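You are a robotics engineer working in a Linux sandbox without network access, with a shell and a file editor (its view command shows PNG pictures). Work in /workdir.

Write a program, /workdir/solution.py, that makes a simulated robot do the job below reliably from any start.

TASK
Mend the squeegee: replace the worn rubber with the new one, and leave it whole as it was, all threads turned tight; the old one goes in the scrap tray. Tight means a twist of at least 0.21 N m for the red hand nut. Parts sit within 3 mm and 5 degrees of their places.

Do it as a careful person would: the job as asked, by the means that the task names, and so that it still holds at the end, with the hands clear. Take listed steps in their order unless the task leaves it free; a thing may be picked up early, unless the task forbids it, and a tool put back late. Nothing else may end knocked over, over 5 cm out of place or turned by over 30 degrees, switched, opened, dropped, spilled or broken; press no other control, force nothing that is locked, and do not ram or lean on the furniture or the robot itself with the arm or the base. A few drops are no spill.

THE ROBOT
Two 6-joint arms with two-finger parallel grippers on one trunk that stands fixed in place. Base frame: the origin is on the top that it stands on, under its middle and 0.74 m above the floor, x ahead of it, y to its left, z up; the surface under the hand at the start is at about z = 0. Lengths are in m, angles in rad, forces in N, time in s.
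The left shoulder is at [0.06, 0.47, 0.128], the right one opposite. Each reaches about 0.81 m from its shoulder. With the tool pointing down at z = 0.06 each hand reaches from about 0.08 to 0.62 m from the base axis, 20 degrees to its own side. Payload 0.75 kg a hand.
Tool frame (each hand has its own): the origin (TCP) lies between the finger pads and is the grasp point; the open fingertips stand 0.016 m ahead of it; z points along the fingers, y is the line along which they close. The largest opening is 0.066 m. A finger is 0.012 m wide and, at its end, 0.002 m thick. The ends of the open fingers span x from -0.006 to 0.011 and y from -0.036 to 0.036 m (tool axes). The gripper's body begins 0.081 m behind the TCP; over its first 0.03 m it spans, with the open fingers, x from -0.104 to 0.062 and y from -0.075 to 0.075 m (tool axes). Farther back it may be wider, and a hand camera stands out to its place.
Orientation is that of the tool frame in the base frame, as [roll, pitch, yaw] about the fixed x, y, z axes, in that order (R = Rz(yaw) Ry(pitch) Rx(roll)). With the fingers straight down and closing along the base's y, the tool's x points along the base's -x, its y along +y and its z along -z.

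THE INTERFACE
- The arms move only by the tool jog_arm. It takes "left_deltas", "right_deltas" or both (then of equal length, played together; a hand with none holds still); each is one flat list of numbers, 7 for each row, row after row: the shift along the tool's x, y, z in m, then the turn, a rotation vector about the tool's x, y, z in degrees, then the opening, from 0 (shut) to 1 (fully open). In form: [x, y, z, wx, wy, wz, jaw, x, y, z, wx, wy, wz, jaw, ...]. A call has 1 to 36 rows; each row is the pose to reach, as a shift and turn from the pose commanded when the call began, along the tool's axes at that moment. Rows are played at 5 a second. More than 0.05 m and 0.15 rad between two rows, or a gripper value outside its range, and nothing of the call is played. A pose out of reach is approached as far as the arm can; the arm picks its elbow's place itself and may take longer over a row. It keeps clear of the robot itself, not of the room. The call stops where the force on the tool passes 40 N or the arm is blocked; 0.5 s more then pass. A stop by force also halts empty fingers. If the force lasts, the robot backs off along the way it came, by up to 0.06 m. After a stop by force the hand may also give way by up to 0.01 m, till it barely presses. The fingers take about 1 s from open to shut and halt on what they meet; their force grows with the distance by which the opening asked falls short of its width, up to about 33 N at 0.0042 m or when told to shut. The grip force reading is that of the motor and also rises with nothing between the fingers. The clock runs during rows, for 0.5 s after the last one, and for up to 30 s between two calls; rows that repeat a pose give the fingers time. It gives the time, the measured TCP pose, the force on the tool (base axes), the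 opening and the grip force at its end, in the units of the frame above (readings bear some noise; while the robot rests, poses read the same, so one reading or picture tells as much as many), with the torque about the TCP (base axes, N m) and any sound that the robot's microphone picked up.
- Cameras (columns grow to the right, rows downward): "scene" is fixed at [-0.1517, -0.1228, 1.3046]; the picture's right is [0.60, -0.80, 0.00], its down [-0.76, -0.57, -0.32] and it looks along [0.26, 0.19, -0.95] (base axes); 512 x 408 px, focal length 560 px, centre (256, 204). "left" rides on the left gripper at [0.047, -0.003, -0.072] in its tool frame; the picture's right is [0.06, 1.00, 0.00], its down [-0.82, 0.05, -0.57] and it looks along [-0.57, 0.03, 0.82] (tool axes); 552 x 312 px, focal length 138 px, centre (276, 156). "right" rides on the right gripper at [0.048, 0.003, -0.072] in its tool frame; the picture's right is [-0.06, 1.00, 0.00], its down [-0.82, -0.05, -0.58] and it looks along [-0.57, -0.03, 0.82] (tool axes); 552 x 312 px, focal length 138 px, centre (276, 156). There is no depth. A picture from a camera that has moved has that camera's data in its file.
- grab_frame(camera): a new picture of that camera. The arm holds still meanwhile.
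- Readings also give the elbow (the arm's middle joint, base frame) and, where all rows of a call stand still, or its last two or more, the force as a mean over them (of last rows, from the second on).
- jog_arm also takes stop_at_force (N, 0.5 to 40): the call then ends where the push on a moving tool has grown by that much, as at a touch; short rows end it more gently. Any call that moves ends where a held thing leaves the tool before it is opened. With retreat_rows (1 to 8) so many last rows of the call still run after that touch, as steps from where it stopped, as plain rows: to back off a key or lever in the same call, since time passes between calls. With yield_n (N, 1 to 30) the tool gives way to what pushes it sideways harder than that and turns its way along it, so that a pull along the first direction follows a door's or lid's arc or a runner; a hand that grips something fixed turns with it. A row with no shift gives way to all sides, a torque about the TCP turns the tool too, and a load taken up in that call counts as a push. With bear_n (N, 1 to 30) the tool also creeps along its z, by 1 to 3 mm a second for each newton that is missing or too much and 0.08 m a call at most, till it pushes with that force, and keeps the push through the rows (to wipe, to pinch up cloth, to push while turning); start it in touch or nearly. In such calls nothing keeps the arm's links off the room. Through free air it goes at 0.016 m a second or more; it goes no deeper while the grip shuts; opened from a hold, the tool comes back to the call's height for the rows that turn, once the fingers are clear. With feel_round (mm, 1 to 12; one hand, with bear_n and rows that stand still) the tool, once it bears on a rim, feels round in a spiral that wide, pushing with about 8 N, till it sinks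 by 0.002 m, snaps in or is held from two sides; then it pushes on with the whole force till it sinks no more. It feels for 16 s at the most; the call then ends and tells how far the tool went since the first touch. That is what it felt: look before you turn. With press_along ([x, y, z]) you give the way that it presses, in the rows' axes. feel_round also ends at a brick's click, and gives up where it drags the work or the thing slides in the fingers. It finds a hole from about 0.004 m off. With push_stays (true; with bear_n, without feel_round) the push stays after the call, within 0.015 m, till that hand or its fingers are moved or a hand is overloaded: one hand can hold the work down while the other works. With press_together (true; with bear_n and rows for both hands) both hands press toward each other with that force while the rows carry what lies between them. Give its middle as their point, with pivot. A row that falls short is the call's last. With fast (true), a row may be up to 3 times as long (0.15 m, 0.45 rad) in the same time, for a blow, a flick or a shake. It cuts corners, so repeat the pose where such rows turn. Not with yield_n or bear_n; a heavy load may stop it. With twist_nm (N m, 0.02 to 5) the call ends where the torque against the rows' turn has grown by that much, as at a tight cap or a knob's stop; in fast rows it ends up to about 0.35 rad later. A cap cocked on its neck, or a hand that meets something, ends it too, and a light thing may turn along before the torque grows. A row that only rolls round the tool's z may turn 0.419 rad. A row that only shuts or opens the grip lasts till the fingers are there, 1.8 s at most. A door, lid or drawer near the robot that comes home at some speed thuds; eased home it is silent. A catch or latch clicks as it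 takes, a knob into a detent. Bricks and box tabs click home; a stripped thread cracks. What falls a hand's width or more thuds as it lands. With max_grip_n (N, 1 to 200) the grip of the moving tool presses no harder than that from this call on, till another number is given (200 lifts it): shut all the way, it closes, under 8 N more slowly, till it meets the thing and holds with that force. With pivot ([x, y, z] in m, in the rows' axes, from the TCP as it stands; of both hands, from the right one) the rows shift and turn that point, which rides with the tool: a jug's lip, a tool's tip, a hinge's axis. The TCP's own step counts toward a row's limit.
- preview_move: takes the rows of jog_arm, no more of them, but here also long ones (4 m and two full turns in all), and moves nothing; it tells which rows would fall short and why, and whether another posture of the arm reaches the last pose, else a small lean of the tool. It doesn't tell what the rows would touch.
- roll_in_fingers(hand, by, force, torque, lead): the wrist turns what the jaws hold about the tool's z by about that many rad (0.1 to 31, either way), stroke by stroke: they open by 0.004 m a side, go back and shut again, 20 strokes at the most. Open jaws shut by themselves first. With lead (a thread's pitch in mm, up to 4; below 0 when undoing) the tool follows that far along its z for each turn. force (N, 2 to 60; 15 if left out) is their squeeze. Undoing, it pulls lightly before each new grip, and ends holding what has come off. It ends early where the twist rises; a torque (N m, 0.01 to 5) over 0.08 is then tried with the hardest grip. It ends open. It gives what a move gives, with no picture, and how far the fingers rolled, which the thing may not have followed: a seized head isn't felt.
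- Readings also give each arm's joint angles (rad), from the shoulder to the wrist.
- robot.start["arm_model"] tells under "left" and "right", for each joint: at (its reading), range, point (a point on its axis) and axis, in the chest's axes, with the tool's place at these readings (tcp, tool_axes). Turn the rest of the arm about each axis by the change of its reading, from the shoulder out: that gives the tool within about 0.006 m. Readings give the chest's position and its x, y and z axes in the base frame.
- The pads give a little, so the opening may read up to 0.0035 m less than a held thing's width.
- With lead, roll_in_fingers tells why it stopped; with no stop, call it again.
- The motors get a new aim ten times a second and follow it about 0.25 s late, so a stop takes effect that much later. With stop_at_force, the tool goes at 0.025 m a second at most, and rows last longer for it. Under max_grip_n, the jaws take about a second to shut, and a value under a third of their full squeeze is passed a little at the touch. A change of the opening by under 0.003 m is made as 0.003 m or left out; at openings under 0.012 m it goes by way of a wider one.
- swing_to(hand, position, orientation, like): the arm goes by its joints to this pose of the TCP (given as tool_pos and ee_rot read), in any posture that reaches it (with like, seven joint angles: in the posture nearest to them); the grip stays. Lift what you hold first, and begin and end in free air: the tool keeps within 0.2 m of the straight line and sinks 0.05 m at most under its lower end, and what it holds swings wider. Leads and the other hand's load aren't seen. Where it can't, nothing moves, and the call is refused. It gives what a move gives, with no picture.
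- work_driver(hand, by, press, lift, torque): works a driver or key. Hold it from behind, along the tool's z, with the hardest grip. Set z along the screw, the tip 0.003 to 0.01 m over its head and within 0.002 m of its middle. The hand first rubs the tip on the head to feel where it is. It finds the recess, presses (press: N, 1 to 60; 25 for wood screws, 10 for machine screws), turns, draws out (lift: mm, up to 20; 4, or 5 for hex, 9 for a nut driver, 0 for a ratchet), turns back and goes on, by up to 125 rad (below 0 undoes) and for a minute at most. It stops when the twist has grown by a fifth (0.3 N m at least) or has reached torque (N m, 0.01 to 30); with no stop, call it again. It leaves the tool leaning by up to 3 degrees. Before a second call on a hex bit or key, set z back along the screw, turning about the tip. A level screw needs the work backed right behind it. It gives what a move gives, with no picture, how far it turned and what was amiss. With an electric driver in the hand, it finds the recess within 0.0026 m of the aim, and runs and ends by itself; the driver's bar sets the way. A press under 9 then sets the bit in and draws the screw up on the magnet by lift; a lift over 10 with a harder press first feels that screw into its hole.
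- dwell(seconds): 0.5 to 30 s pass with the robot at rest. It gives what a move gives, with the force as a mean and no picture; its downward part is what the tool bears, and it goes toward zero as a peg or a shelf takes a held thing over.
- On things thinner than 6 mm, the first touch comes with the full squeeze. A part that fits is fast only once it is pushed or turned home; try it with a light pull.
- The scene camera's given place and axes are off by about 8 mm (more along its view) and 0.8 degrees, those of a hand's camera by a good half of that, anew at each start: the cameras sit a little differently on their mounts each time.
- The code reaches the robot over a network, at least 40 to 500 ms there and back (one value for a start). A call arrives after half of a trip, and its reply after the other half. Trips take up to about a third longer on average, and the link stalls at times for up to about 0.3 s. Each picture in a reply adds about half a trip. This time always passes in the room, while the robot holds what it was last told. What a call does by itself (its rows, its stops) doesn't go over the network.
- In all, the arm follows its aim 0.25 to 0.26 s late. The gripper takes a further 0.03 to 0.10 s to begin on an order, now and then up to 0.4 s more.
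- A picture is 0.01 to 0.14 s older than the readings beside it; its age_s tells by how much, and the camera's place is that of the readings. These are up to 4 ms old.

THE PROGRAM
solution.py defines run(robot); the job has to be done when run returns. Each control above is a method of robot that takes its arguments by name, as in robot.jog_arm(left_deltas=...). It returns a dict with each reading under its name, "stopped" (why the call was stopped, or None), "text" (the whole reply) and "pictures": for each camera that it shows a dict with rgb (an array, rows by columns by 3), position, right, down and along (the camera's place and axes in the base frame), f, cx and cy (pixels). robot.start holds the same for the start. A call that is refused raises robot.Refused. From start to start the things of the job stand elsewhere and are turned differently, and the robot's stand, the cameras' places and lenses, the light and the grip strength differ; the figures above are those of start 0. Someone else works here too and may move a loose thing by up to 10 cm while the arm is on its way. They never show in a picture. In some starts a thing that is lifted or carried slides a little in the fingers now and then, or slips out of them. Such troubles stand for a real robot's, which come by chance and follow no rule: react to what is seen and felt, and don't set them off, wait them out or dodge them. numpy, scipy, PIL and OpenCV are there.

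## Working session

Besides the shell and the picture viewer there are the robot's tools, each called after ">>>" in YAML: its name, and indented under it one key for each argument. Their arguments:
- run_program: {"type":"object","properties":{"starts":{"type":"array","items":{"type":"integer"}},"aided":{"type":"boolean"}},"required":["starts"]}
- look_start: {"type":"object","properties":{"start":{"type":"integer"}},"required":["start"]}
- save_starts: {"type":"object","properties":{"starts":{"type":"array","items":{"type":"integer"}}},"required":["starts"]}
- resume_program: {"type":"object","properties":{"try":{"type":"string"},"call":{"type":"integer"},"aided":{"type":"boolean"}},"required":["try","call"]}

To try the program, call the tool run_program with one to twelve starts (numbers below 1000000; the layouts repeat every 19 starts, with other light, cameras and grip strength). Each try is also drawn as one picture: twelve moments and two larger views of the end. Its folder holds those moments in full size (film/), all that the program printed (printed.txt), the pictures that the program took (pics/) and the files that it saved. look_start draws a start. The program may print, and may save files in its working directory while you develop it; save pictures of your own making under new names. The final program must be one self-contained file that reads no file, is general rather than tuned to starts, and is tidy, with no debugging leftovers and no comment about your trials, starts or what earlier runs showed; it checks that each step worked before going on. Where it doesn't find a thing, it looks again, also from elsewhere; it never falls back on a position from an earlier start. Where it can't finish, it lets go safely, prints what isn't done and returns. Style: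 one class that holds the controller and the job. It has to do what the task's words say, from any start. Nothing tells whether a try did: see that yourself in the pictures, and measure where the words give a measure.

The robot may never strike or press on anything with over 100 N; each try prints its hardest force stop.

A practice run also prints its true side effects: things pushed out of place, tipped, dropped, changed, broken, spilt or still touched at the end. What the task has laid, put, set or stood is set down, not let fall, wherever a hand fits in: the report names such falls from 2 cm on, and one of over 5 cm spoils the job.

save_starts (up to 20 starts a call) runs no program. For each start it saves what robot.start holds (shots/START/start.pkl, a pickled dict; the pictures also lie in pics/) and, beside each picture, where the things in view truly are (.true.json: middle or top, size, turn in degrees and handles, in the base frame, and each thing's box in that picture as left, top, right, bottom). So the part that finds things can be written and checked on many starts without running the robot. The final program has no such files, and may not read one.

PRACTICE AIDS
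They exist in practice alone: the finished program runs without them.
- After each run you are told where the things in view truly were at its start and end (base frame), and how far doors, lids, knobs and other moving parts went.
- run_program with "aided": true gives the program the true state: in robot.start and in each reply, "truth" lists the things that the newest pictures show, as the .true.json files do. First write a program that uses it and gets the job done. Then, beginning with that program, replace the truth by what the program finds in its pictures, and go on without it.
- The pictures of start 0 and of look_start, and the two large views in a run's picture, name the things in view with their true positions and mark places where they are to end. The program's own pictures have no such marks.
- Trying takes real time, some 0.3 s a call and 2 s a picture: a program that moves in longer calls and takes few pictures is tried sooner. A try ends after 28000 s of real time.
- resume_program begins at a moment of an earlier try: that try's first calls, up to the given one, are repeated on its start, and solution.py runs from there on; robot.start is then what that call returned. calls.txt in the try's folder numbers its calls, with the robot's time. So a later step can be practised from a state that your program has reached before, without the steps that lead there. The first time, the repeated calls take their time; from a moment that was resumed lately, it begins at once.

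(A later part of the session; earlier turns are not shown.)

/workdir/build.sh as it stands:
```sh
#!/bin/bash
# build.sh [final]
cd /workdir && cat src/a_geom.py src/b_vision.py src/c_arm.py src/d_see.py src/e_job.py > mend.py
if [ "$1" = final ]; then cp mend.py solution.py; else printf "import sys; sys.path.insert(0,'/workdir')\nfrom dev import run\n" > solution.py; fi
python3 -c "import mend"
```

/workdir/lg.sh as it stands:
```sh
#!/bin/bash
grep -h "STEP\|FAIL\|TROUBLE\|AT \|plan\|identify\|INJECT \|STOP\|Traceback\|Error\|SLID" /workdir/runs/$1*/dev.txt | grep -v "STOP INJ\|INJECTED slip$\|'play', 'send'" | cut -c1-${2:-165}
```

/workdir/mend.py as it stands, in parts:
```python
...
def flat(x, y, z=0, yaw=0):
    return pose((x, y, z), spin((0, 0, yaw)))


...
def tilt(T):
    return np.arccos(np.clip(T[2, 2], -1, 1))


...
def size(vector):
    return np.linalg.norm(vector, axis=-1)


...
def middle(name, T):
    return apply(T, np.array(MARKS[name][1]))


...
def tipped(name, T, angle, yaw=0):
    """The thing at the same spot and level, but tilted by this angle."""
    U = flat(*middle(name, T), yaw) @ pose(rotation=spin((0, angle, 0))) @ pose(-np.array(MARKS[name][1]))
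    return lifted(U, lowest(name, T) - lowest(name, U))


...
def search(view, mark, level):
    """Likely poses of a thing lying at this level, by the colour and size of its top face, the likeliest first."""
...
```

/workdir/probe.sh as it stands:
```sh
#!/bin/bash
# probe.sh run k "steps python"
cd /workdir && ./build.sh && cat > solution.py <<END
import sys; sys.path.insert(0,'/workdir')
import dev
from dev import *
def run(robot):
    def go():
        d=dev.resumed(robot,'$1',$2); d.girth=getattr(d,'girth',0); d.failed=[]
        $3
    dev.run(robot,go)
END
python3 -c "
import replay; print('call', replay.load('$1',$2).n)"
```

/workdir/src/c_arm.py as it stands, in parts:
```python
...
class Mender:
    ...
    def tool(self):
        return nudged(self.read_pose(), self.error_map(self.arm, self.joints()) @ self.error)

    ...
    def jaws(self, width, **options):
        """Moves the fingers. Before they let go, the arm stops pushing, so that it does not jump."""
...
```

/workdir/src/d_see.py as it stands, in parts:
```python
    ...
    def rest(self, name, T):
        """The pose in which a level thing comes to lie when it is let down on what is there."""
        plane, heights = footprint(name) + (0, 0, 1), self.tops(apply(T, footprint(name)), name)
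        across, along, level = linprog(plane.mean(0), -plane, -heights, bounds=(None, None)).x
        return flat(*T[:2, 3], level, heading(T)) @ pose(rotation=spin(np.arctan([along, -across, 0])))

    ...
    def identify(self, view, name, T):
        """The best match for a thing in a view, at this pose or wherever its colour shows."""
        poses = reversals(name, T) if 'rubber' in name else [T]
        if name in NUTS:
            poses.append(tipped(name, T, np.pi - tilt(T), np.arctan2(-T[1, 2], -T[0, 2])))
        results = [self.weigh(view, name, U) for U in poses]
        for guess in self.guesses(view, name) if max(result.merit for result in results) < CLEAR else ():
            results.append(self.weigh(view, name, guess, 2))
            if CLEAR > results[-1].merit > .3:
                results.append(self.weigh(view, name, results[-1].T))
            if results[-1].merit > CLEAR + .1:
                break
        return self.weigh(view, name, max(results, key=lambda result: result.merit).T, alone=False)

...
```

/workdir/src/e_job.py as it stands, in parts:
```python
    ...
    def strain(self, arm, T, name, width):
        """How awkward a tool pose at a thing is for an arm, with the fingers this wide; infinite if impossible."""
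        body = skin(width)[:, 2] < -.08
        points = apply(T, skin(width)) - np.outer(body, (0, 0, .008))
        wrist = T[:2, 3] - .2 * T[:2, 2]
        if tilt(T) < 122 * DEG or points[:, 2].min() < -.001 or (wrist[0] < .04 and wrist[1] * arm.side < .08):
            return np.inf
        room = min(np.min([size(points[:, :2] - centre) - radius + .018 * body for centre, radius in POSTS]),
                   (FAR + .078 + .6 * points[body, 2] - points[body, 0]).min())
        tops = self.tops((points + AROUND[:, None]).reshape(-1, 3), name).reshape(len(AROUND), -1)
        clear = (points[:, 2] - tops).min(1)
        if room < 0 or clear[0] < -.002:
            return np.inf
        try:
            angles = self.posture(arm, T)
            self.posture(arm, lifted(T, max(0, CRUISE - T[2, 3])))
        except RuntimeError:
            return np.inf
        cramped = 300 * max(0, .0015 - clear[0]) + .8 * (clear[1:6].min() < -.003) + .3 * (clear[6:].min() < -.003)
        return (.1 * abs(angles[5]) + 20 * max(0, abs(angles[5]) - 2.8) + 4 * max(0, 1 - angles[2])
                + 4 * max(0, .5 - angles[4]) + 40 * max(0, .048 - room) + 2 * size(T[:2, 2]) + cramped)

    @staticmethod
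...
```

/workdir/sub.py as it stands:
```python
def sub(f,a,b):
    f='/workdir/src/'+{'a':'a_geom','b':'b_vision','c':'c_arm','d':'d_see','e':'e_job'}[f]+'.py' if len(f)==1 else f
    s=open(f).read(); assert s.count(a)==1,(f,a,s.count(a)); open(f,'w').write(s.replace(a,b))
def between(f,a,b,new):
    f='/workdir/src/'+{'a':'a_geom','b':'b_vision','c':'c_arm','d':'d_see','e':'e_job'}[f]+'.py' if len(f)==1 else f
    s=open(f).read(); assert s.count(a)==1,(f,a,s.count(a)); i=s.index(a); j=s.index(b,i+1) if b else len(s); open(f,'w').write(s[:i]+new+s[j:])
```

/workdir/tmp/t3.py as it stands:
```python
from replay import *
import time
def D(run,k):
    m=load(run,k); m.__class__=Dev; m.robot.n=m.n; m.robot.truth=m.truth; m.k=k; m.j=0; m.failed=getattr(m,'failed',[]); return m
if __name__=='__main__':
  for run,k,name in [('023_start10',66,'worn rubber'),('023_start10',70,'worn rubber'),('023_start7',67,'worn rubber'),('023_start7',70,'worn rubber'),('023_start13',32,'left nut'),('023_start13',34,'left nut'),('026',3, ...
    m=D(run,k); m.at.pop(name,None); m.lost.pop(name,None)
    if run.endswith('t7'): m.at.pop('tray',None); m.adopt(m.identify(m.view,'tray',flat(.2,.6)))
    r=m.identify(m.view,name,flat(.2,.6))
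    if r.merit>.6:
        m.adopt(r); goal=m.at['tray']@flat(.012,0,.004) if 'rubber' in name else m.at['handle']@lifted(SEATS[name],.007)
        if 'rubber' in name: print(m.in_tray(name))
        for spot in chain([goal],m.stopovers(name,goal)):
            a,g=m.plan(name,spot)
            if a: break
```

```bash
cd /workdir && grep "^#\(27[89]\|28[0-7]\|49[2-7]\|55[89]\|56[01]\) " runs/050_start527/trace.txt | cut -c1-30,60-290; grep "^#\(55[0-3]\|57[3-6]\) " runs/050_start530/trace.txt | cut -c1-30,60-290; sed -n '/STEP scrap/,/TROUBLE/p' runs/050_start530/dev.txt | grep -v "identify" | cut -c1-170 | head -30; grep -c REACH runs/0[45][0246]_*/trace.txt | grep -v ":0"
```

```text
#278 t=493.2 l step<travel<pic [  1.1   3.5 -32.8] jaw 1.00 -> [269.2 -90.8  88.8] [177.3 -11.9 -90.4] F[-6.7, 19.5, -3.0] M[-0.02, 0.03, -0.11] w65.9 q[1.173, 0.846, 0.0, 0.717, 0.127, 1.405, 2.719] lead[ 3.5  9.  -6.  -5.7 -1.5  5. ] 
#279 t=494.4 l jaws<pick<fetch jaw 1.00 -> [269.1 -91.   88.9] [177.3 -11.9 -90.4] F[-7.5, 19.0, -3.1] M[-0.1, -0.03, -0.11] w65.9 q[1.173, 0.846, 0.0, 0.717, 0.127, 1.405, 2.721] lead[ 3.5  9.  -6.   6.2  1.5  5. ] 
#281 t=496.5 l jaws<pick<fetch jaw 0.97 -> [269.1 -91.3  89. ] [177.3 -11.9 -90.4] F[-7.0, 15.1, -2.4] M[-0.09, -0.04, -0.11] w65.9 q[1.173, 0.848, 0.0, 0.716, 0.127, 1.405, 2.721] lead[ 3.2  8.  -3.9  6.3  0.4  4.5] 
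#282 t=497.7 l step<settle<pic[ 0.3  0.8 -0.4] jaw 0.97 -> [268.  -88.3  55.7] [177.1 -11.6 -89.9] F[8.3, -21.0, -0.1] M[0.18, 0.01, 0.13] w65.9 q[1.173, 0.845, 0.0, 0.833, 0.129, 1.299, 2.714] lead[ 3.   6.2 -0.1  6.4 -1.5  4.1] 
#283 t=498.8 l step<settle<pic.   0.4 -0. ] jaw 0.97 -> [267.5 -87.7  58.3] [177.  -11.8 -89.9] F[6.7, -19.1, -0.5] M[0.15, 0.01, 0.04] w65.9 q[1.171, 0.836, 0.0, 0.84, 0.133, 1.299, 2.714] lead[-6.5 -9.   6.   2.5 -1.5 -5. ] 
#284 t=499.8 l step<settle<pic.1  0.3 -0. ] jaw 0.97 -> [268.4 -86.7  60.4] [177.  -12.2 -89.8] F[6.2, -15.9, -0.1] M[0.08, 0.04, 0.1] w65.9 q[1.169, 0.824, 0.0, 0.855, 0.136, 1.286, 2.71] lead[-7.8 -9.   6.   2.5 -1.5 -5. ] 
#286 t=501.8 l step<sink<pick  -1.  -0.2] jaw 0.97 -> [269.4 -87.9  57.3] [177.3 -12.7 -89.7] F[2.4, -7.1, 2.9] M[0.1, 0.13, -0.12] w65.9 q[1.168, 0.824, 0.0, 0.867, 0.136, 1.265, 2.709] lead[-4.  -9.   6.   0.8 -1.5 -4.2] 
#287 t=502.8 l step<sink<pick  -0.5 -0.1] jaw 0.97 -> [269.5 -87.1  56.4] [177.3 -12.5 -89.7] F[-2.1, 2.9, 2.5] M[-0.12, 0.03, 0.07] w65.9 q[1.168, 0.826, 0.0, 0.869, 0.134, 1.267, 2.709] lead[-3.6 17.2 -4.3  0.3 11.2 -2.4] 
#492 t=774.0 r step<settle<pic.5 -0.1 -0.2] jaw 0.66 -> [ 199.6 -384.2   54.9] [-179.1    2.1  -90.8] F[1.3, -1.6, 2.8] M[0.03, 0.08, 0.07] w42.9 q[0.522, -0.508, 0.0, 2.66, 0.028, 0.956, -1.051] lead[-9.5  9.8  6.4  5.6 -0.9 -4.7] REACH
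#493 t=774.8 r step<settle<pic.5 -0.2 -0.2] jaw 0.66 -> [ 199.5 -384.4   54.7] [-179.1    2.1  -90.8] F[2.2, -2.2, 3.7] M[-0.02, 0.11, 0.13] w42.9 q[0.524, -0.508, 0.0, 2.66, 0.028, 0.956, -1.051] lead[-9.5  9.8  6.4  5.6 -0.9 -3.4] REACH
#494 t=775.6 r step<settle<pic.5 -0.2 -0.2] jaw 0.66 -> [ 199.4 -384.4   54.6] [-179.1    2.1  -90.8] F[1.0, -2.3, 3.1] M[0.0, 0.1, 0.11] w42.9 q[0.524, -0.508, 0.0, 2.66, 0.028, 0.956, -1.051] lead[-9.5  9.8  6.4  5.6 -0.9 -3.6] REACH
#496 t=776.9 r step<sink<pick  -0.2 -0.3] jaw 0.66 -> [ 199.2 -384.5   54.5] [-179.1    2.1  -90.8] F[0.6, -1.9, 2.8] M[-0.01, 0.09, 0.11] w42.9 q[0.524, -0.506, 0.0, 2.66, 0.028, 0.956, -1.051] lead[-9.5  9.8  6.4  5.6 -0.9 -3.2] REACH
#497 t=777.9 r step<sink<pick  -0.2 -0.3] jaw 0.66 -> [ 199.1 -384.5   54.4] [-179.1    2.1  -90.8] F[0.6, -2.1, 2.7] M[0.05, 0.08, 0.09] w42.9 q[0.524, -0.506, 0.0, 2.66, 0.028, 0.956, -1.051] lead[-11.3  19.5  19.9   8.4 -36.6  -1.9] REACH
#558 t=873.6 r step<settle<pic.5  0.2 -0.1] jaw 0.66 -> [ 217.8 -440.9   46.5] [176.7   0.8 134.6] F[0.2, 0.6, 2.9] M[0.05, -0.06, -0.02] w43.7 q[0.155, -0.515, 0.0, 2.698, 0.03, 0.904, 0.929] lead[-9.5  9.1  6.1  5.6 -2.2 -9.6] 
#560 t=875.6 r step<sink<pick   0.3 -0.1] jaw 0.66 -> [ 217.5 -440.7   46.2] [176.8   0.8 134.6] F[-0.2, 0.0, 2.6] M[0.05, -0.06, -0.07] w43.7 q[0.155, -0.515, 0.0, 2.698, 0.028, 0.904, 0.929] lead[ -9.5   9.1   5.7   5.6  -2.2 -13.1] REACH
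#561 t=876.4 r step<sink<pick   0.3 -0.1] jaw 0.66 -> [ 217.3 -440.8   46.1] [176.8   0.8 134.6] F[0.9, 0.4, 3.1] M[0.03, -0.08, -0.01] w43.7 q[0.155, -0.515, 0.0, 2.7, 0.028, 0.904, 0.929] lead[-10.5  32.3  11.4   6.8 -20.3 -13.1] REACH
#550 t=944.1 l step<sink<pick  -1.2  0.5] jaw 0.66 -> [ 93.2 277.9  34.2] [178.1 -32.2  -2.7] F[-4.7, -1.8, 4.2] M[0.19, -0.09, 0.25] w43.0 q[1.953, -0.187, 0.0, 2.635, -0.667, 0.979, -0.784] lead[ 5.1  9.9  5.2 -1.6 -1.1  5.1] 
#551 t=945.4 l step<sink<pick   0.1  0. ] jaw 0.66 -> [ 93.7 275.4  29.7] [177.2 -32.4  -2.2] F[0.8, -5.1, 5.2] M[0.42, 0.03, 0.22] w43.0 q[1.953, -0.168, 0.0, 2.641, -0.693, 0.955, -0.75] lead[-4.4 11.7  5.7 -4.3  3.6  6. ] 
#552 t=946.3 l step<sink<pick  -0.3 -0.1] jaw 0.66 -> [ 93.9 275.7  29.5] [177.4 -32.4  -2.4] F[1.5, -5.0, 6.9] M[0.74, 0.13, 0.38] w43.0 q[1.953, -0.164, 0.0, 2.641, -0.691, 0.953, -0.75] lead[ 6.9 14.1  7.4  6.5  7.4  4.2] REACH
#553 t=947.2 l step<sink<pick   0.1 -0.2] jaw 0.66 -> [ 93.8 275.7  29.5] [177.4 -32.4  -2.4] F[2.1, -4.8, 6.2] M[0.63, 0.08, 0.31] w43.0 q[1.953, -0.164, 0.0, 2.641, -0.691, 0.953, -0.75] lead[  9.7  34.2  13.5   7.6 -10.6  23.3] REACH
#573 t=987.4 l step<sink<pick  -1.4 -0.5] jaw 0.66 -> [ 96.8 278.2  38.2] [-178.7   52.5  179.1] F[4.4, 0.2, 3.5] M[0.26, 0.22, -0.06] w43.0 q[2.152, 0.063, 0.0, 2.583, -0.812, 1.22, 2.707] lead[ -5.9  22.6   8.6   5.    2.7 -12.8] 
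#574 t=988.5 l step<sink<pick .2  0.6] jaw 0.66 -> [ 96.7 278.8  33.7] [-179.5   52.5  178.5] F[-0.1, -4.3, 5.6] M[0.36, -0.04, 0.2] w43.0 q[2.152, 0.084, 0.0, 2.583, -0.812, 1.21, 2.714] lead[ 5.  31.3 -4.6  4.8  0.5  0.6] 
#575 t=989.4 l step<sink<pick .   0.1] jaw 0.66 -> [ 96.7 278.9  33.7] [-179.5   52.5  178.5] F[-1.0, -6.1, 4.2] M[0.52, 0.01, 0.3] w43.0 q[2.152, 0.084, 0.0, 2.583, -0.812, 1.21, 2.716] lead[ 5.4 33.3  6.6  9.1 -1.4  4.3] REACH
#576 t=990.3 l step<sink<pick .   0.1] jaw 0.66 -> [ 96.7 279.   33.7] [-179.5   52.5  178.5] F[-1.6, -6.3, 4.7] M[0.53, 0.05, 0.37] w43.0 q[2.152, 0.084, 0.0, 2.583, -0.812, 1.21, 2.716] lead[  5.6  54.4   9.3   8.4 -16.2  19.4] REACH
#273 t=513 STEP scrap worn rubber
  AT tray [266.3 259.6  15. ] yaw 6 tilt 0 | true [266. 261.  15.] yaw 6 tilt 0
  plan worn rubber to [278.2 260.9   4. ] tilt 0 left tip [-12.   0.   2.] yaw -90 lean 0 0.5s
  #280 v070.1 l still_there [-0.2 -0.   0.4] [-0.1  0.1 -0.1] crade 0.95/0.93 hande 0.92/0.79 wornr 0.93/0.88 clamr 0.90/0.86 right 0.78/0.72 new r 0.91/0.78
  #285 v071.1 l still_there [-0.1 -0.  -0. ] [-0.   0.1 -0. ] crade 0.94/0.90 hande 0.88/0.75 wornr 0.92/0.73 clamr 0.91/0.91 right 0.72/0.67 new r 0.91/0.78
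  #289 sink left -0.1 [ 0.7 -0.1 -0.1] [ 0.2 -0.  -0.1] [-2.5, 7.8, 1.4]
  #290 v072.1 l pick [ 0.1 -0.2 -0.3] [-0.1  0.1 -0. ] crade 0.90/0.81 hande 0.90/0.88 wornr 0.95/0.85 clamr 0.88/0.81 right 0.71/0.67 new r 0.91/0.78
  #292 v073.1 l still_there [ 0.1  0.1 -0. ] [ 0. -0. -0.] crade 0.93/0.88 hande 0.88/0.86 wornr 0.92/0.76 clamr 0.90/0.85 right 0.71/0.67 new r 0.88/0.75
  #295 v074.1 l take [0.  0.1 0.2] [0. 0. 0.] crade 0.92/0.82 hande 0.90/0.87 wornr 0.95/0.88 clamr 0.91/0.81 right 0.72/0.67 new r 0.88/0.78
  #298 v075.1 l take [-0.1  0.   0.5] [ 0.  -0.  -0.1] crade 0.92/0.78 hande 0.95/0.89 wornr 0.97/0.92 clamr 0.88/0.84 right 0.72/0.67 new r 0.88/0.78
  #301 v076.1 l take [-0.4 -0.   0.3] [-0.1  0.  -0. ] crade 0.92/0.78 hande 0.96/0.75 wornr 0.94/0.76 clamr 0.90/0.90 right 0.62/0.54 new r 0.88/0.78
  #304 v077.1 l take [-0.4 -0.   0.1] [-0.1  0.  -0. ] crade 0.93/0.75 hande 0.93/0.75 wornr 0.94/0.87 clamr 0.91/0.87 right 0.75/0.50 new r 0.88/0.78
  #307 v078.1 l take [-0.6 -0.   0.1] [-0.1  0.  -0.1] crade 0.93/0.71 hande 0.96/0.71 wornr 0.95/0.87 clamr 0.85/0.73 new r 0.87/0.78
  #310 v079.1 l check_grasp [ 0.4 -0.6 -0.4] [-0.1 -0.2 -0. ] crade 0.83/0.75 hande 0.93/0.92 wornr 0.85/0.77 right 0.71/0.60 new r 0.90/0.75 leftt 0.77/0.77 trayy 0.95/0
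  #310 v079.2 l check_grasp [ 0.4 -0.7 -0.4] [-0.1 -0.2 -0. ] crade 0.83/0.75 hande 0.93/0.92 wornr 0.85/0.78 right 0.71/0.60 new r 0.90/0.75 leftt 0.79/0.77 trayy 0.95/0
  #312 v080.1 l check_grasp [ 0.7 -0.  -0.2] [ 0.  -0.3  0. ] crade 0.83/0.78 hande 0.74/0.66 wornr 0.83/0.65 leftt 0.66/0.60 trayy 0.92/0.71
  #312 v080.2 l check_grasp [ 0.7 -0.  -0.2] [ 0.  -0.3  0. ] crade 0.83/0.78 hande 0.75/0.68 wornr 0.84/0.65 leftt 0.66/0.60 trayy 0.92/0.71
  #312 v080.3 l check_grasp [ 0.6 -0.  -0.2] [ 0.  -0.3  0. ] crade 0.83/0.78 hande 0.74/0.66 wornr 0.83/0.65 leftt 0.66/0.60 trayy 0.92/0.71
  #316 sink left -0.9 [-0.2  0.1 -0.9] [ 0.  -0.  -0.2] [0.1, -1.9, 2.4]
  #320 sink left -0.5 [-0.3  0.4 -0.5] [ 0.2  0.2 -0.2] [1.8, 0.6, 2.5]
  #322 sink left 1.7 [-0.  -0.1  1.7] [-0.  -0.1 -0.1] [-2.1, 0.3, 16.3]
  AT tray [260.8 258.6  15. ] yaw 7 tilt 0 | true [261. 260.  15.] yaw 7 tilt 0
  AT worn rubber [267.5 251.2  26.4] yaw -158 tilt 34 | true [268. 252.  22.] yaw 23 tilt 145
  #332 t=601 FAIL ['scrap'] 
TROUBLE scrap worn rubber: the worn rubber is not in the tray
#332 t=601 STEP scrap worn rubber
  AT tray [260.4 258.2  15. ] yaw 7 tilt 0 | true [261. 260.  15.] yaw 7 tilt 0
  AT worn rubber [267.3 251.2  25.2] yaw -157 tilt 34 | true [268. 252.  22.] yaw 23 tilt 145
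  AT worn rubber [267.2 251.2  25.3] yaw -158 tilt 34 | true [268. 252.  22.] yaw 23 tilt 145
  plan worn rubber to [272.3 259.6   4. ] tilt 0 left tip [-12.  25.   2.] yaw -67 lean -1 4.3s
runs/046_start501/trace.txt:1
runs/050_start521/trace.txt:60
runs/050_start527/trace.txt:21
runs/050_start530/trace.txt:5
```

```bash
cd /workdir && grep "^#\(32[0-9]\|33[01]\) " runs/050_start530/trace.txt | cut -c1-250; grep "#32[2-9] \|#33[01] " runs/050_start530/dev.txt | cut -c1-200; python3 - <<'END'
import re,glob,numpy as np
v=[]
for f in glob.glob('runs/0[345]*/trace.txt'):
    for l in open(f):
        if 'jaws<close_on' in l or 'jaws<release' in l:
            m=re.search(r' q\[([^\]]*)\]',l)
            if m: v.append((eval(m[1])[3],f[5:17],l.split()[0],l.split()[3]))
v.sort(reverse=True); print(len(v),v[:14])
END
```

```text
#320 t=580.3 l step<sink<put rows 2 [0.2 0.6 4.3] [-0.3 -0.  -0.1] jaw 0.00 -> [266.  250.6  21.5] [178.    1.7  93.4] F[1.8, 0.6, 2.5] M[0.06, 0.11, -0.05] w47.2 q[0.822, 0.042, 0.0, 2.276, -0.012, 0.778, -0.681] lead[ 4.3  9.2  3.8 -2.4 -1.8 -0.2] 
#321 t=581.4 l step<sink<put rows 2 [-0.2 -0.   2.7] [-0.1 -0.1 -0.1] jaw 0.00 -> [266.3 250.   20.9] [177.9   1.8  93.4] F[-1.0, 1.1, 12.9] M[0.46, 0.0, 0.1] w47.2 q[0.822, 0.044, 0.0, 2.279, -0.012, 0.771, -0.681] lead[ 4.3  7.5  5.7 -1.7 -5.8  5.1
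#322 t=582.5 l step<sink<put rows 2 [1.4 1.4 2. ] [ 0.  -0.2 -0.6] jaw 0.00 -> [266.3 250.1  20.8] [177.7   2.   93.4] F[-2.1, 0.3, 16.3] M[0.49, 0.65, -0.14] w47.3 q[0.822, 0.042, 0.0, 2.283, -0.014, 0.766, -0.679] lead[  3.5  11.9   9.3  -0.3 -13.7
#323 t=583.6 l jaws<release<put rows 2 [-2.6  1.1 -7.3] [-0.5 -0.3  0.7] jaw 0.00 -> [266.4 250.1  21. ] [177.7   2.   93.4] F[2.7, -2.5, 0.1] M[0.09, 0.22, -0.03] w47.3 q[0.822, 0.04, 0.0, 2.281, -0.014, 0.766, -0.679] lead[ -4.6  17.7  10.    3.6 -
#324 t=585.1 l jaws<release<put rows 3 [0. 0. 0.] [0. 0. 0.] jaw 0.88 -> [267.2 250.7  21.4] [177.4   2.   93.2] F[2.6, -0.9, -0.2] M[0.02, 0.11, -0.05] w58.2 q[0.822, 0.04, 0.0, 2.281, -0.019, 0.764, -0.679] lead[0. 0. 0. 0. 0. 0.] 
#325 t=586.7 l step<rise<regard rows 4 [ -3.2   4.1 -82.4] [-0.6 -0.6 -0.1] jaw 0.88 -> [265.1 253.2  98.1] [177.6   1.9  93.4] F[0.1, -0.9, -5.4] M[-0.08, -0.15, 0.1] w58.2 q[0.82, -0.129, 0.0, 2.169, -0.014, 1.051, -0.684] lead[ 0.4  2.7 -2.   6.5 
#326 t=588.2 l jaws<regard<confirm rows 3 [0. 0. 0.] [0. 0. 0.] jaw 1.00 -> [265.4 253.4  98.5] [177.5   1.8  93.4] F[1.6, 0.2, -5.5] M[-0.15, -0.01, -0.06] w66.0 q[0.82, -0.129, 0.0, 2.168, -0.016, 1.052, -0.684] lead[ 2.  -9.9 -4.5  0.9  0.9  3.9] 
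#327 t=592.1 l step<travel<lookout rows 16 [ -7.   18.1 -63.5] [ -0.1   0.7 -82.9] jaw 1.00 -> [279.  247.5 162.7] [-178.7    2.4  175.8] F[0.4, -0.8, -4.6] M[-0.1, -0.02, -0.11] w66.0 q[0.799, -0.157, 0.0, 1.969, -0.01, 1.286, 0.73] lead[ 1.3 -9.6 -
#329 t=594.6 l step<travel<lookout rows 2 [9.4 6.6 2.8] [-0.6 -0.   0.1] jaw 1.00 -> [274.3 254.3 163.6] [-178.9    2.9  176.3] F[6.3, -5.6, 1.1] M[0.06, 0.16, -0.07] w66.0 q[0.801, -0.187, 0.0, 1.997, -0.019, 1.283, 0.74] lead[-3.8 -6.5 -4.5  1.6  0
#331 t=601.2 l step<travel<lookout rows 6 [-20.4 -39.8 -22.7] [ -0.7   0.8 -18.3] jaw 1.00 -> [289.8 217.4 188.3] [-178.8    1.5 -165.2] F[-3.9, 6.5, -3.5] M[-0.17, -0.07, -0.14] w66.0 q[0.841, -0.07, 0.0, 1.785, -0.014, 1.395, 1.101] lead[ 5.4 -9.9 
  #322 sink left 1.7 [-0.  -0.1  1.7] [-0.  -0.1 -0.1] [-2.1, 0.3, 16.3]
  #328 v081 l identify tray merit 0.93 (0.94/0.92) fits 2 2s [260.8 258.6  15. ] yaw 7 tilt 0 | true [261. 260.  15.] yaw 7 tilt 0
  #330 v082 l identify worn rubber merit 0.51 (0.74/0.39) fits 12 11s [269.1 252.5  19.4] yaw -157 tilt 8 | true [268. 252.  22.] yaw 23 tilt 145
4631 [(2.744, '050_start527', '#579', 'jaws<close_on<pick'), (2.686, '050_start530', '#648', 'jaws<close_on<pick'), (2.674, '050_start530', '#621', 'jaws<close_on<pick'), (2.644, '040_start304', '#310', 'jaws<release<put'), (2.642, '040_start304', '#311', 'jaws<release<put'), (2.634, '044_start323', '#322', 'jaws<release<put'), (2.634, '044_start323', '#321', 'jaws<release<put'), (2.632, '037_start223', '#498', 'jaws<close_on<pick'), (2.632, '034_start209', '#321', 'jaws<release<put'), (2.632, '034_start209', '#320', 'jaws<release<put'), (2.628, '031_start0/t', '#301', 'jaws<release<put'), (2.628, '031_start0/t', '#300', 'jaws<release<put'), (2.62, '046_start500', '#485', 'jaws<close_on<pick'),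 (2.613, '034_start205', '#731', 'jaws<close_on<pick')]
```

```bash
cd /workdir && cat runs/0[345]*/dev.txt | grep "^TROUBLE" | grep -v slipped | sed 's/(the read.*//' | cut -c1-100 | sort | uniq -c | sort -rn | head -30; grep -l "not in the tray" runs/0[345]*/dev.txt; cat runs/0[345]*/dev.txt | grep -c "STEP scrap"; python3 replay.py 1.0 2 050_start530:80:raw 050_start530:81:raw
```

```text
     18 TROUBLE scrap worn rubber: the worn rubber is out of reach
     18 TROUBLE put on new rubber: the new rubber is out of reach
     15 TROUBLE scrap worn rubber: the fingers met something beside the worn rubber
     11 TROUBLE put on left nut: the fingers met something beside the left nut
     10 TROUBLE withdraw : a pose is out of reach
     10 TROUBLE put on new rubber: a pose is out of reach
      9 TROUBLE take off left nut: the fingers met something beside the left nut
      9 TROUBLE take off clamp bar: the fingers missed the clamp bar
      8 TROUBLE scrap worn rubber: the table has no room for the worn rubber
      8 TROUBLE put on left nut: the left nut is nowhere to be seen
      6 TROUBLE put on new rubber: a pose is beyond the joints
      2 TROUBLE scrap worn rubber: the worn rubber sticks on the studs
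      2 TROUBLE scrap worn rubber: the tray is not where it was
      2 TROUBLE put on new rubber: the new rubber is nowhere to be seen
      1 TROUBLE take off left nut: stopped in row 3 (left hand): the held thing left the tool; the commanded
      1 TROUBLE scrap worn rubber: the worn rubber is not in the tray
      1 TROUBLE scrap worn rubber: the fingers missed the worn rubber
      1 TROUBLE scrap worn rubber: a pose is out of reach
      1 TROUBLE put on new rubber: stopped in row 2 (right hand): the force on the tool passed its limit at 
      1 TROUBLE put on left nut: stopped in row 1 (left hand): the force on the tool passed its limit at 48 
      1 TROUBLE put on clamp bar: the fingers met something beside the clamp bar
      1 TROUBLE put on clamp bar: the clamp bar does not go into its place
      1 TROUBLE offset 0.075 0.018977602540149987
      1 TROUBLE offset 0.05 0.01636993772987242
runs/050_start530/dev.txt
200
```

View /workdir/tmp/v.png

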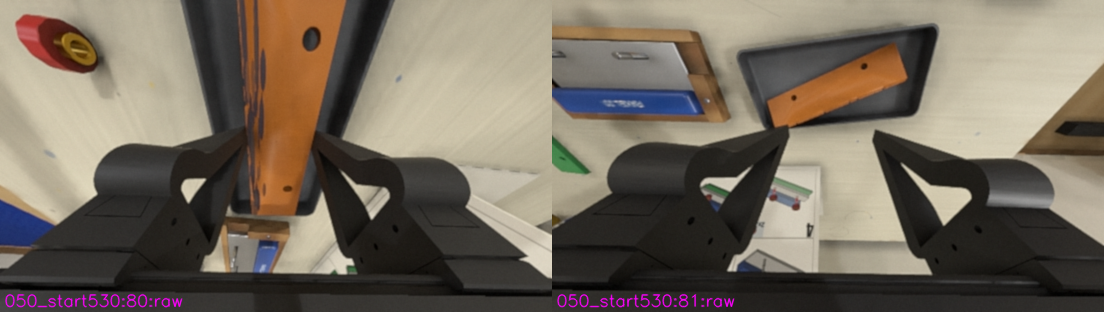

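```bash
cd /workdir && grep -n -A7 "def release" tmp/src_v3/e_job.py; ls tmp/src_v*; ./lg.sh 050_start527 150 | sed -n '/put_on left nut/,/put_on right/p' | grep -v "None\|identify\|FAIL"; ./lg.sh 050_start530 150 | sed -n '/put_on left nut/,/put_on right/p' | grep -v "None\|identify\|FAIL"
```

```text
142:    def release(self):
143-        name, T = self.held, self.place(self.held)
144-        self.at[name], self.held = T, None
145-        self.jaws(self.girth + PLAY / 2 + .001)
146-
147-    def pick(self, name, arm, grasp):
148-        """Takes a thing up. Tells False where it is no longer there."""
149-        self.use(arm)
tmp/src_v1:
a_geom.py
b_vision.py
c_arm.py
d_see.py
e_job.py

tmp/src_v2:
a_geom.py
b_vision.py
c_arm.py
d_see.py
e_job.py

tmp/src_v3:
a_geom.py
b_vision.py
c_arm.py
d_see.py
e_job.py

tmp/src_v4:
a_geom.py
b_vision.py
c_arm.py
d_see.py
e_job.py

tmp/src_v5:
a_geom.py
b_vision.py
c_arm.py
d_see.py
e_job.py
#479 t=754 STEP put_on left nut
  AT left nut [ 194.1 -387.     8. ] yaw 0 tilt 0 | true [ 202. -391.    8.] yaw 74 tilt 0
  plan left nut to [278.  -41.4  48.2] tilt 0 right tip [ 0.  -3.8  5.7] yaw 90 lean -0 8.7s
TROUBLE put on left nut: the fingers met something beside the left nut
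#498 t=779 STEP put_on left nut
  AT left nut [ 194.1 -386.9    8. ] yaw 0 tilt 0 | true [ 202. -391.    8.] yaw 74 tilt 0
  plan left nut to [278.  -41.3  48.2] tilt 0 right tip [-0.   3.9  5.7] yaw -90 lean -0 6.4s
TROUBLE put on left nut: the fingers met something beside the left nut
#517 t=806 STEP put_on left nut
  AT left nut [ 194.2 -386.7    8. ] yaw 0 tilt 0 | true [ 202. -391.    8.] yaw 74 tilt 0
  plan left nut to [278.  -41.3  48.2] tilt 0 right tip [-2.7 -2.7  5.7] yaw 45 lean -0 8.0s
  #521 plan SHOVE left nut
  AT left nut [ 208.3 -441.8    8. ] yaw 0 tilt 0 | true [ 218. -445.    8.] yaw 58 tilt 0
  plan left nut to [278.  -41.3  48.2] tilt 0 right tip [-2.7  2.7  5.7] yaw -45 lean -0 5.1s
TROUBLE put on left nut: the fingers met something beside the left nut
#562 t=878 STEP put_on left nut
  AT left nut [ 208.5 -441.8    8. ] yaw 0 tilt 0 | true [ 218. -445.    8.] yaw 58 tilt 0
  plan left nut to [278.  -41.3  48.2] tilt 0 right tip [-3.9 -0.   5.7] yaw 0 lean -0 2.4s
  #661 STOP stopped in row 9 (right hand): the torque grew by the amount asked; the commanded pose is now the measured one
  AT left nut [278.1 -41.1  49.4] yaw 44 tilt 0 | true [281. -44.  49.] yaw 63 tilt 0
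#669 t=1052 STEP put_on right nut
#539 t=918 STEP put_on left nut
  AT left nut [117.  288.6  14.5] yaw -180 tilt 89 | true [118. 290.  15.] yaw 181 tilt 90
  plan left nut to [100. 260.   0.] tilt 0 left tip [4.3 0.3 7.9] yaw -180 lean 35 1.4s
TROUBLE put on left nut: the fingers met something beside the left nut
#554 t=949 STEP put_on left nut
  AT left nut [117.3 289.1  13.9] yaw 180 tilt 87 | true [118. 290.  15.] yaw 181 tilt 90
  plan left nut to [100. 260.   0.] tilt 0 left tip [3.  0.3 6.7] yaw 0 lean -52 2.8s
TROUBLE put on left nut: the fingers met something beside the left nut
#577 t=992 STEP put_on left nut
  AT left nut [117.7 289.6  15. ] yaw 180 tilt 88 | true [118. 290.  15.] yaw 181 tilt 90
  plan left nut to [100. 260.   0.] tilt 0 left tip [4.2 0.5 7.8] yaw -180 lean 35 1.0s
  #582 plan SHOVE left nut
  AT left nut [164.8 323.4   8. ] yaw 0 tilt 0 | true [164. 324.   8.] yaw 161 tilt 0
  plan left nut to [229.3   3.   48.2] tilt 0 left tip [-3.9 -0.   5.7] yaw 0 lean -0 0.3s
INJECT left nut #624 at [164.2 318.3  88.7] width 0.0
TROUBLE put on left nut: the left nut slipped out of the fingers
#626 t=1073 STEP put_on left nut
  AT left nut [164.2 327.    8. ] yaw -0 tilt 0 | true [163. 328.   8.] yaw 165 tilt 0
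  AT left nut [164.  326.9   8. ] yaw -0 tilt 0 | true [163. 328.   8.] yaw 165 tilt 0
  plan left nut to [229.2   3.1  48.2] tilt 0 left tip [3.9 0.  5.7] yaw 180 lean -0 3.7s
  #743 STOP stopped in row 8 (left hand): the torque grew by the amount asked; the commanded pose is now the measured one
  AT left nut [228.9   2.6  48.3] yaw 90 tilt 0 | true [231.   5.  49.] yaw 241 tilt 0
#749 t=1289 STEP put_on right nut
```

```bash
cd /workdir && python3 - <<'END'
import sys; sys.path.insert(0,'/workdir')
from sub import *
sub('e', """        return (.1 * abs(angles[5]) + 20 * max(0, abs(angles[5]) - 2.8) + 4 * max(0, 1 - angles[2])
                + 4 * max(0, .5 - angles[4]) + 40 * max(0, .048 - room) + 2 * size(T[:2, 2]) + cramped)
""", """        elbow, bend, roll = angles[2], angles[4], abs(angles[5])
        awkward = np.maximum(0, [roll, roll - 2.8, roll * (elbow - 2.5), 1 - elbow, .5 - bend]) @ (.1, 20, 10, 4, 4)
        return awkward + cramped + 40 * max(0, .048 - room) + 2 * size(T[:2, 2])
""")
sub('e', """        self.jaws(self.girth + PLAY / 2 + .001)
""", """        self.jaws(self.girth + (PLAY if abs(self.tool()[2, 1]) < .1 else .008))
""")
END
awk 'length>120' src/*.py; grep -n "v1[0-9][0-9].*identify left nut" runs/050_start521/dev.txt | sed -n 1,12p | cut -c1-150; grep -n "identify left nut" runs/050_start527/dev.txt | cut -c1-150 | head -3
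```

```text
252:  #576 v131 l identify left nut merit 0.85 (0.87/0.84) fits 3 1s [ 44.  115.6   8. ] yaw 0 tilt 180 | true [ 46. 115.   8.] yaw 241 tilt 180
270:  #604 v136 l identify left nut merit 0.76 (0.77/0.76) fits 52 4s [82.6 89.8  8. ] yaw -0 tilt 0 | true [83. 88.  8.] yaw 120 tilt 180
271:  #606 v137 l identify left nut merit 0.88 (0.90/0.86) fits 3 1s [81.4 88.7  8. ] yaw 102 tilt 180 | true [83. 88.  8.] yaw 120 tilt 180
273:  #608 v138 l identify left nut merit 0.85 (0.85/0.85) fits 3 1s [81.1 88.3  8. ] yaw 102 tilt 180 | true [83. 88.  8.] yaw 120 tilt 180
294:  #648 v145 l identify left nut merit 0.71 (0.78/0.76) fits 36 4s [145.   60.9  13.3] yaw -135 tilt 92 | true [146.  61.  15.] yaw 45 tilt 90
304:  #670 v148 l identify left nut merit 0.81 (0.88/0.86) fits 3 1s [145.2  61.5  14. ] yaw -135 tilt 91 | true [146.  61.  15.] yaw 45 tilt 90
314:  #694 v151 l identify left nut merit 0.70 (0.77/0.76) fits 35 5s [145.2  61.7  14.2] yaw -136 tilt 91 | true [146.  61.  15.] yaw 45 tilt 90
321:  #718 v153 l identify left nut merit 0.68 (0.79/0.69) fits 35 4s [100.  106.1  14.8] yaw -135 tilt 87 | true [102. 106.  15.] yaw 46 tilt 90
322:  #720 v154 l identify left nut merit 0.76 (0.82/0.81) fits 3 2s [ 99.9 106.6  13. ] yaw -135 tilt 91 | true [102. 106.  15.] yaw 46 tilt 90
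332:  #741 v157 l identify left nut merit 0.75 (0.86/0.75) fits 40 4s [ 99.9 106.8  13.1] yaw -134 tilt 91 | true [102. 106.  15.] yaw 46 tilt 90
342:  #762 v160 l identify left nut merit 0.78 (0.86/0.81) fits 3 1s [100.  107.   13.6] yaw -134 tilt 91 | true [102. 106.  15.] yaw 46 tilt 90
349:  #788 v162 l identify left nut merit 0.76 (0.85/0.80) fits 38 5s [ 57.4 157.4  14.1] yaw -103 tilt 83 | true [ 60. 156.  15.] yaw 74 tilt 90
67:  #129 v037 r identify left nut merit 0.16 (0.22/0.22) fits 4 3s [279.4 -40.4  57.3] yaw -1 tilt 2 | true [ 280. -154.   49.] yaw 0 tilt 0
68:  #131 v038 r identify left nut merit 0.09 (0.18/0.11) fits 3 5s [ 265.6 -203.8   80.2] yaw 95 tilt 177 | true [ 280. -154.   49.] yaw 0 tilt 0
69:  #133 v039 r identify left nut merit 0.38 (0.45/0.44) fits 3 4s [ 266.9 -204.6   79.3] yaw -103 tilt 2 | true [ 280. -154.   49.] yaw 0 tilt 0
```

```bash
cd /workdir && ./probe.sh 050_start521 145 "d.persist(d.put_on,'left nut')"
```

```text
call 648
```

>>> resume_program:
  try: "050_start521"
  call: 648
  aided: true

```text
start 521: the program ran to its end; ended at 1500 s after 245 calls; force stops 0; side effects: none; picture: runs/053_start521/film.png
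truly, at the start (base frame, m): new rubber middle [0.331, -0.478, 0.005], turned 129.0 degrees; clamp bar middle [0.28, -0.1, 0.035], turned -90.0 degrees; red hand nut middle [0.28, -0.045, 0.049], turned -90.0 degrees; red hand nut middle [0.28, -0.155, 0.049], turned -90.0 degrees; worn rubber middle [0.268, -0.1, 0.025], turned -90.0 degrees; scrap tray top [0.376, 0.221, 0.004], turned -96.0 degrees; leaflet middle [0.601, -0.238, 0.133], turned -109.0 degrees; squeegee handle middle [0.31, -0.1, 0.032], turned -90.0 degrees; scrap tray middle [0.376, 0.221, 0.015], turned -96.0 degrees
truly, at the end (base frame, m): new rubber middle [0.268, -0.098, 0.024], turned -90.0 degrees; clamp bar middle [0.281, -0.098, 0.035], turned -90.0 degrees; red hand nut middle [0.281, -0.044, 0.049], turned 163.0 degrees; red hand nut middle [0.283, -0.299, 0.008], turned -128.0 degrees; worn rubber middle [0.378, 0.219, 0.009], turned -96.0 degrees; scrap tray top [0.378, 0.219, 0.004], turned -96.0 degrees; squeegee handle middle [0.31, -0.099, 0.032], turned -91.0 degrees; scrap tray middle [0.378, 0.219, 0.015], turned -96.0 degrees; leaflet middle [0.601, -0.238, 0.133], turned -109.0 degrees
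injected {} twists ['0.38'] slips 0
```

```bash
cd /workdir && ./lg.sh 053_start521 150 | grep -v "None\|identify"; ./probe.sh 050_start526 105 "d.persist(d.put_on,'clamp bar'); d.persist(d.put_on,'left nut')"
```

```text
#648 t=1075 STEP put_on left nut
  AT left nut [144.9  60.7  13.2] yaw -135 tilt 90 | true [146.  61.  15.] yaw 45 tilt 90
  AT left nut [145.2  60.7  12.7] yaw -135 tilt 92 | true [146.  61.  15.] yaw 45 tilt 90
  plan left nut to [156.2  60.    2.6] tilt 20 left tip [4.4 0.2 8.1] yaw 45 lean -35 1.7s
  AT left nut [160.   53.7  13.5] yaw 180 tilt 170 | true [162.  53.   8.] yaw -28 tilt 0
  plan left nut to [149.   60.   14.7] tilt 90 left tip [-1.  -2.8 15.4] yaw -71 lean 24 4.9s
  #705 SLID left nut [-0.7 -0.4  0.3] [-0.6  4.5 -0.3]
  AT left nut [179.5  40.3  11.4] yaw 47 tilt 88 | true [181.  41.  15.] yaw 47 tilt 90
  plan left nut to [160.  60.   0.] tilt 0 left tip [4.2 0.1 7.8] yaw 47 lean 35 0.6s
  AT left nut [162.8  63.    8. ] yaw -135 tilt 0 | true [164.  63.   8.] yaw 188 tilt 0
  plan left nut to [280.6 -43.6  48.2] tilt 0 right tip [-0.  -3.8  5.7] yaw -45 lean -0 0.5s
  #883 STOP stopped in row 5 (right hand): the torque grew by the amount asked; the commanded pose is now the measured one
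  AT left nut [279.5 -43.9  49.3] yaw -46 tilt 0 | true [281. -44.  49.] yaw 253 tilt 0
call 471
```

>>> resume_program:
  try: "050_start526"
  call: 471
  aided: true

```text
start 526: the program ran to its end; ended at 1172 s after 221 calls; force stops 0; side effects: none; picture: runs/054_start526/film.png
truly, at the start (base frame, m): new rubber middle [0.265, -0.263, 0.005], turned -47.0 degrees; clamp bar middle [0.28, 0.0, 0.035], turned -90.0 degrees; red hand nut middle [0.28, 0.055, 0.049], turned -90.0 degrees; red hand nut middle [0.28, -0.055, 0.049], turned -90.0 degrees; worn rubber middle [0.268, 0.0, 0.025], turned -90.0 degrees; scrap tray top [0.325, 0.341, 0.004], turned -117.0 degrees; squeegee handle middle [0.31, 0.0, 0.032], turned -90.0 degrees; scrap tray middle [0.325, 0.341, 0.015], turned -117.0 degrees; leaflet middle [0.558, -0.124, 0.133], turned -89.0 degrees
truly, at the end (base frame, m): new rubber middle [0.268, 0.002, 0.024], turned -91.0 degrees; clamp bar middle [0.281, 0.002, 0.035], turned -91.0 degrees; red hand nut middle [0.281, 0.056, 0.049], turned 134.0 degrees; red hand nut middle [-0.005, -0.172, 0.008], turned -47.0 degrees; worn rubber middle [0.326, 0.342, 0.009], turned 63.0 degrees; scrap tray top [0.325, 0.342, 0.004], turned -117.0 degrees; squeegee handle middle [0.31, 0.001, 0.032], turned -91.0 degrees; scrap tray middle [0.325, 0.342, 0.015], turned -117.0 degrees; leaflet middle [0.558, -0.124, 0.133], turned -89.0 degrees
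injected {} twists ['0.38'] slips 0
```

```bash
cd /workdir && grep "STEP\|sink\|SLID\|TROUBLE\|plan.*tip\|check_grasp" runs/054_start526/dev.txt | sed 's/crade.*\(clamr\|leftt\)/\1/' | cut -c1-150 | head -50
```

```text
#471 t=786 STEP put_on clamp bar
  plan clamp bar to [285.4  -0.5  29. ] tilt 0 right tip [-0. -0.  2.] yaw 90 lean 0 0.1s
  #487 sink left 0.3 [-0.2  0.7  0.3] [-0.1  0.1  0.1] [0.0, 1.4, 3.8]
  #493 v112.1 r check_grasp [-0.3  0.  -0.5] [0.3 0.1 0.2] clamr 0.95/0.88
  #493 v112.2 r check_grasp [-0.3  0.  -0.5] [0.3 0.1 0.2] clamr 0.95/0.88
  #497 v113.1 r check_grasp [ 0.1 -0.1  0.2] [0.1 0.  0. ] clamr 0.92/0.82
  #497 v113.2 r check_grasp [ 0.1 -0.1  0.2] [0.1 0.  0. ] clamr 0.97/0.93
  #507 sink left -2.3 [ 0.   0.1 -2.3] [0.2 0.1 0.2] [2.2, 4.2, 1.9]
  #510 sink left -0.7 [-1.5 -1.3 -0.7] [-0.2  0.3  0. ] [-4.3, -9.1, -0.1]
  #513 sink left -0.1 [ 0.6  0.8 -0.1] [ 0.3 -0.1 -0.1] [3.3, 5.2, 5.8]
#517 t=844 STEP put_on left nut
  plan left nut to [149.  160.   14.7] tilt 90 left tip [-0.4  0.4 11.8] yaw -135 lean 35 2.8s
  #534 sink left 0.6 [ 0.5 -0.6  0.6] [ 0.  -0.  -0.3] [-2.8, 4.6, 9.3]
  #544 v120.1 l check_grasp [-0.2 -0.7  1.6] [-0.4 -0.1 -0.1] leftt 0.74/0.74
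  #544 v120.2 l check_grasp [-0.2 -0.7  1.6] [-0.4 -0.1 -0.1] leftt 0.82/0.81
  #544 SLID left nut [ 0.7  0.  -0.2] [-0.  -4.9  0. ]
  #550 v121.1 l check_grasp [-0.3 -0.4  0.2] [-0.3 -0.1 -0.1] leftt 0.76/0.75
  #550 v121.2 l check_grasp [-0.4 -0.4  0.2] [-0.3 -0.1 -0.1] leftt 0.76/0.75
  #550 v121.3 l check_grasp [-0.4 -0.4  0.2] [-0.3 -0.1 -0.1] leftt 0.76/0.75
  #553 sink left 0.1 [-0.3 -1.7  0.1] [-0.1  0.2 -0.3] [-2.7, 0.2, 6.1]
  plan left nut to [140. 160.   0.] tilt 0 left tip [-3.   3.1  8. ] yaw 0 lean 35 0.8s
  #574 sink left 0.1 [-0.5  0.1  0.1] [ 0.2  0.1 -0.3] [-1.9, 0.6, 3.2]
  #582 v127.1 l check_grasp [ 0.3 -0.7  1.3] [-0.3 -0.1 -0.2] leftt 0.79/0.79
  #582 v127.2 l check_grasp [ 0.3 -0.7  1.3] [-0.3 -0.1 -0.2] leftt 0.83/0.78
  #582 v127.3 l check_grasp [ 0.3 -0.7  1.3] [-0.3 -0.1 -0.2] leftt 0.83/0.78
  #584 v128.1 l check_grasp [-0.6 -0.4 -0.1] [-0.3 -0.  -0.2] leftt 0.84/0.78
  #584 v128.2 l check_grasp [-0.6 -0.4 -0.1] [-0.3 -0.  -0.2] leftt 0.85/0.81
  #587 sink left -0.8 [-0.6 -1.4 -0.8] [-0.   0.3 -0.2] [-0.4, 0.9, 3.4]
  plan left nut to [285.4  54.7  48.2] tilt 0 left tip [-3.8 -0.   5.7] yaw -135 lean -0 0.1s
  #609 sink left -2.2 [ 0.5  0.7 -2.2] [0.5 0.1 0.1] [-2.6, 7.3, 1.4]
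  #616 v134.1 l check_grasp [ 0.5 -0.4 -0.3] [-0.   0.   0.1] leftt 0.91/0.88
  #616 v134.2 l check_grasp [ 0.5 -0.4 -0.3] [-0.   0.   0.1] leftt 0.89/0.88
  #618 v135.1 l check_grasp [-0.3 -0.1 -0.1] [-0.   0.1 -0.1] leftt 0.92/0.88
  #618 v135.2 l check_grasp [-0.3 -0.1 -0.2] [-0.   0.1 -0. ] leftt 0.91/0.88
  #625 sink left -0.3 [-0.2  0.2 -0.3] [ 0.1 -0.1 -0. ] [1.0, -4.6, 10.4]
  #640 sink left 0.0 [ 0.1 -0.2  0. ] [-0.   0.  -0.2] [-2.9, 5.3, 6.8]
  #648 sink left 0.0 [0.1 0.  0. ] [-0. -0. -0.] [-2.0, 4.4, 6.6]
```

```bash
cd /workdir && grep "identify" runs/053_start521/dev.txt | cut -c1-150; python3 - <<'END'
import sys; sys.path.insert(0,'/workdir')
from sub import *
sub('d', """            poses.append(tipped(name, T, np.pi - tilt(T), np.arctan2(-T[1, 2], -T[0, 2])))
""", """            lying = self.rest(name, flat(*middle(name, T)[:2]))
            poses += [tipped(name, T, np.pi - tilt(T), np.arctan2(-T[1, 2], -T[0, 2])),
                      lying, tipped(name, lying, np.pi)]
""")
END
./build.sh; cat tmp/t4.py
```

```text
  #650 v146 l identify left nut merit 0.78 (0.87/0.80) fits 36 3s [144.9  60.7  13.2] yaw -135 tilt 90 | true [146.  61.  15.] yaw 45 tilt 90
  #652 v147 l identify left nut merit 0.74 (0.82/0.79) fits 35 3s [145.2  60.7  12.7] yaw -135 tilt 92 | true [146.  61.  15.] yaw 45 tilt 90
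  #685 v154 l identify left nut merit 0.84 (0.90/0.89) fits 3 1s [160.   53.7  13.5] yaw 180 tilt 170 | true [162.  53.   8.] yaw -28 tilt 0
  #722 v161 l identify left nut merit 0.81 (0.88/0.86) fits 34 3s [180.2  39.6  11.6] yaw 48 tilt 89 | true [181.  41.  15.] yaw 47 tilt 90
  #724 v162 l identify left nut merit 0.84 (0.90/0.90) fits 3 1s [179.5  40.3  11.4] yaw 47 tilt 88 | true [181.  41.  15.] yaw 47 tilt 90
  #761 v169 l identify left nut merit 0.89 (0.89/0.89) fits 3 0s [162.8  63.    8. ] yaw -135 tilt 0 | true [164.  63.   8.] yaw 188 tilt 0
import sys; sys.path.insert(0,'/workdir'); sys.path.insert(0,'/workdir/tmp')
from t3 import *
for a in sys.argv[1:]:
    run,k,name=a.split(':'); name=[x for x in SHAPES if x.startswith(name)][0]
    m=D(run,int(k)); T=m.lost.get(name,m.at.get(name,flat(.2,.6))); m.at.pop(name,None); print(a,end=' ')
    r=m.identify(m.view,name,T)
```

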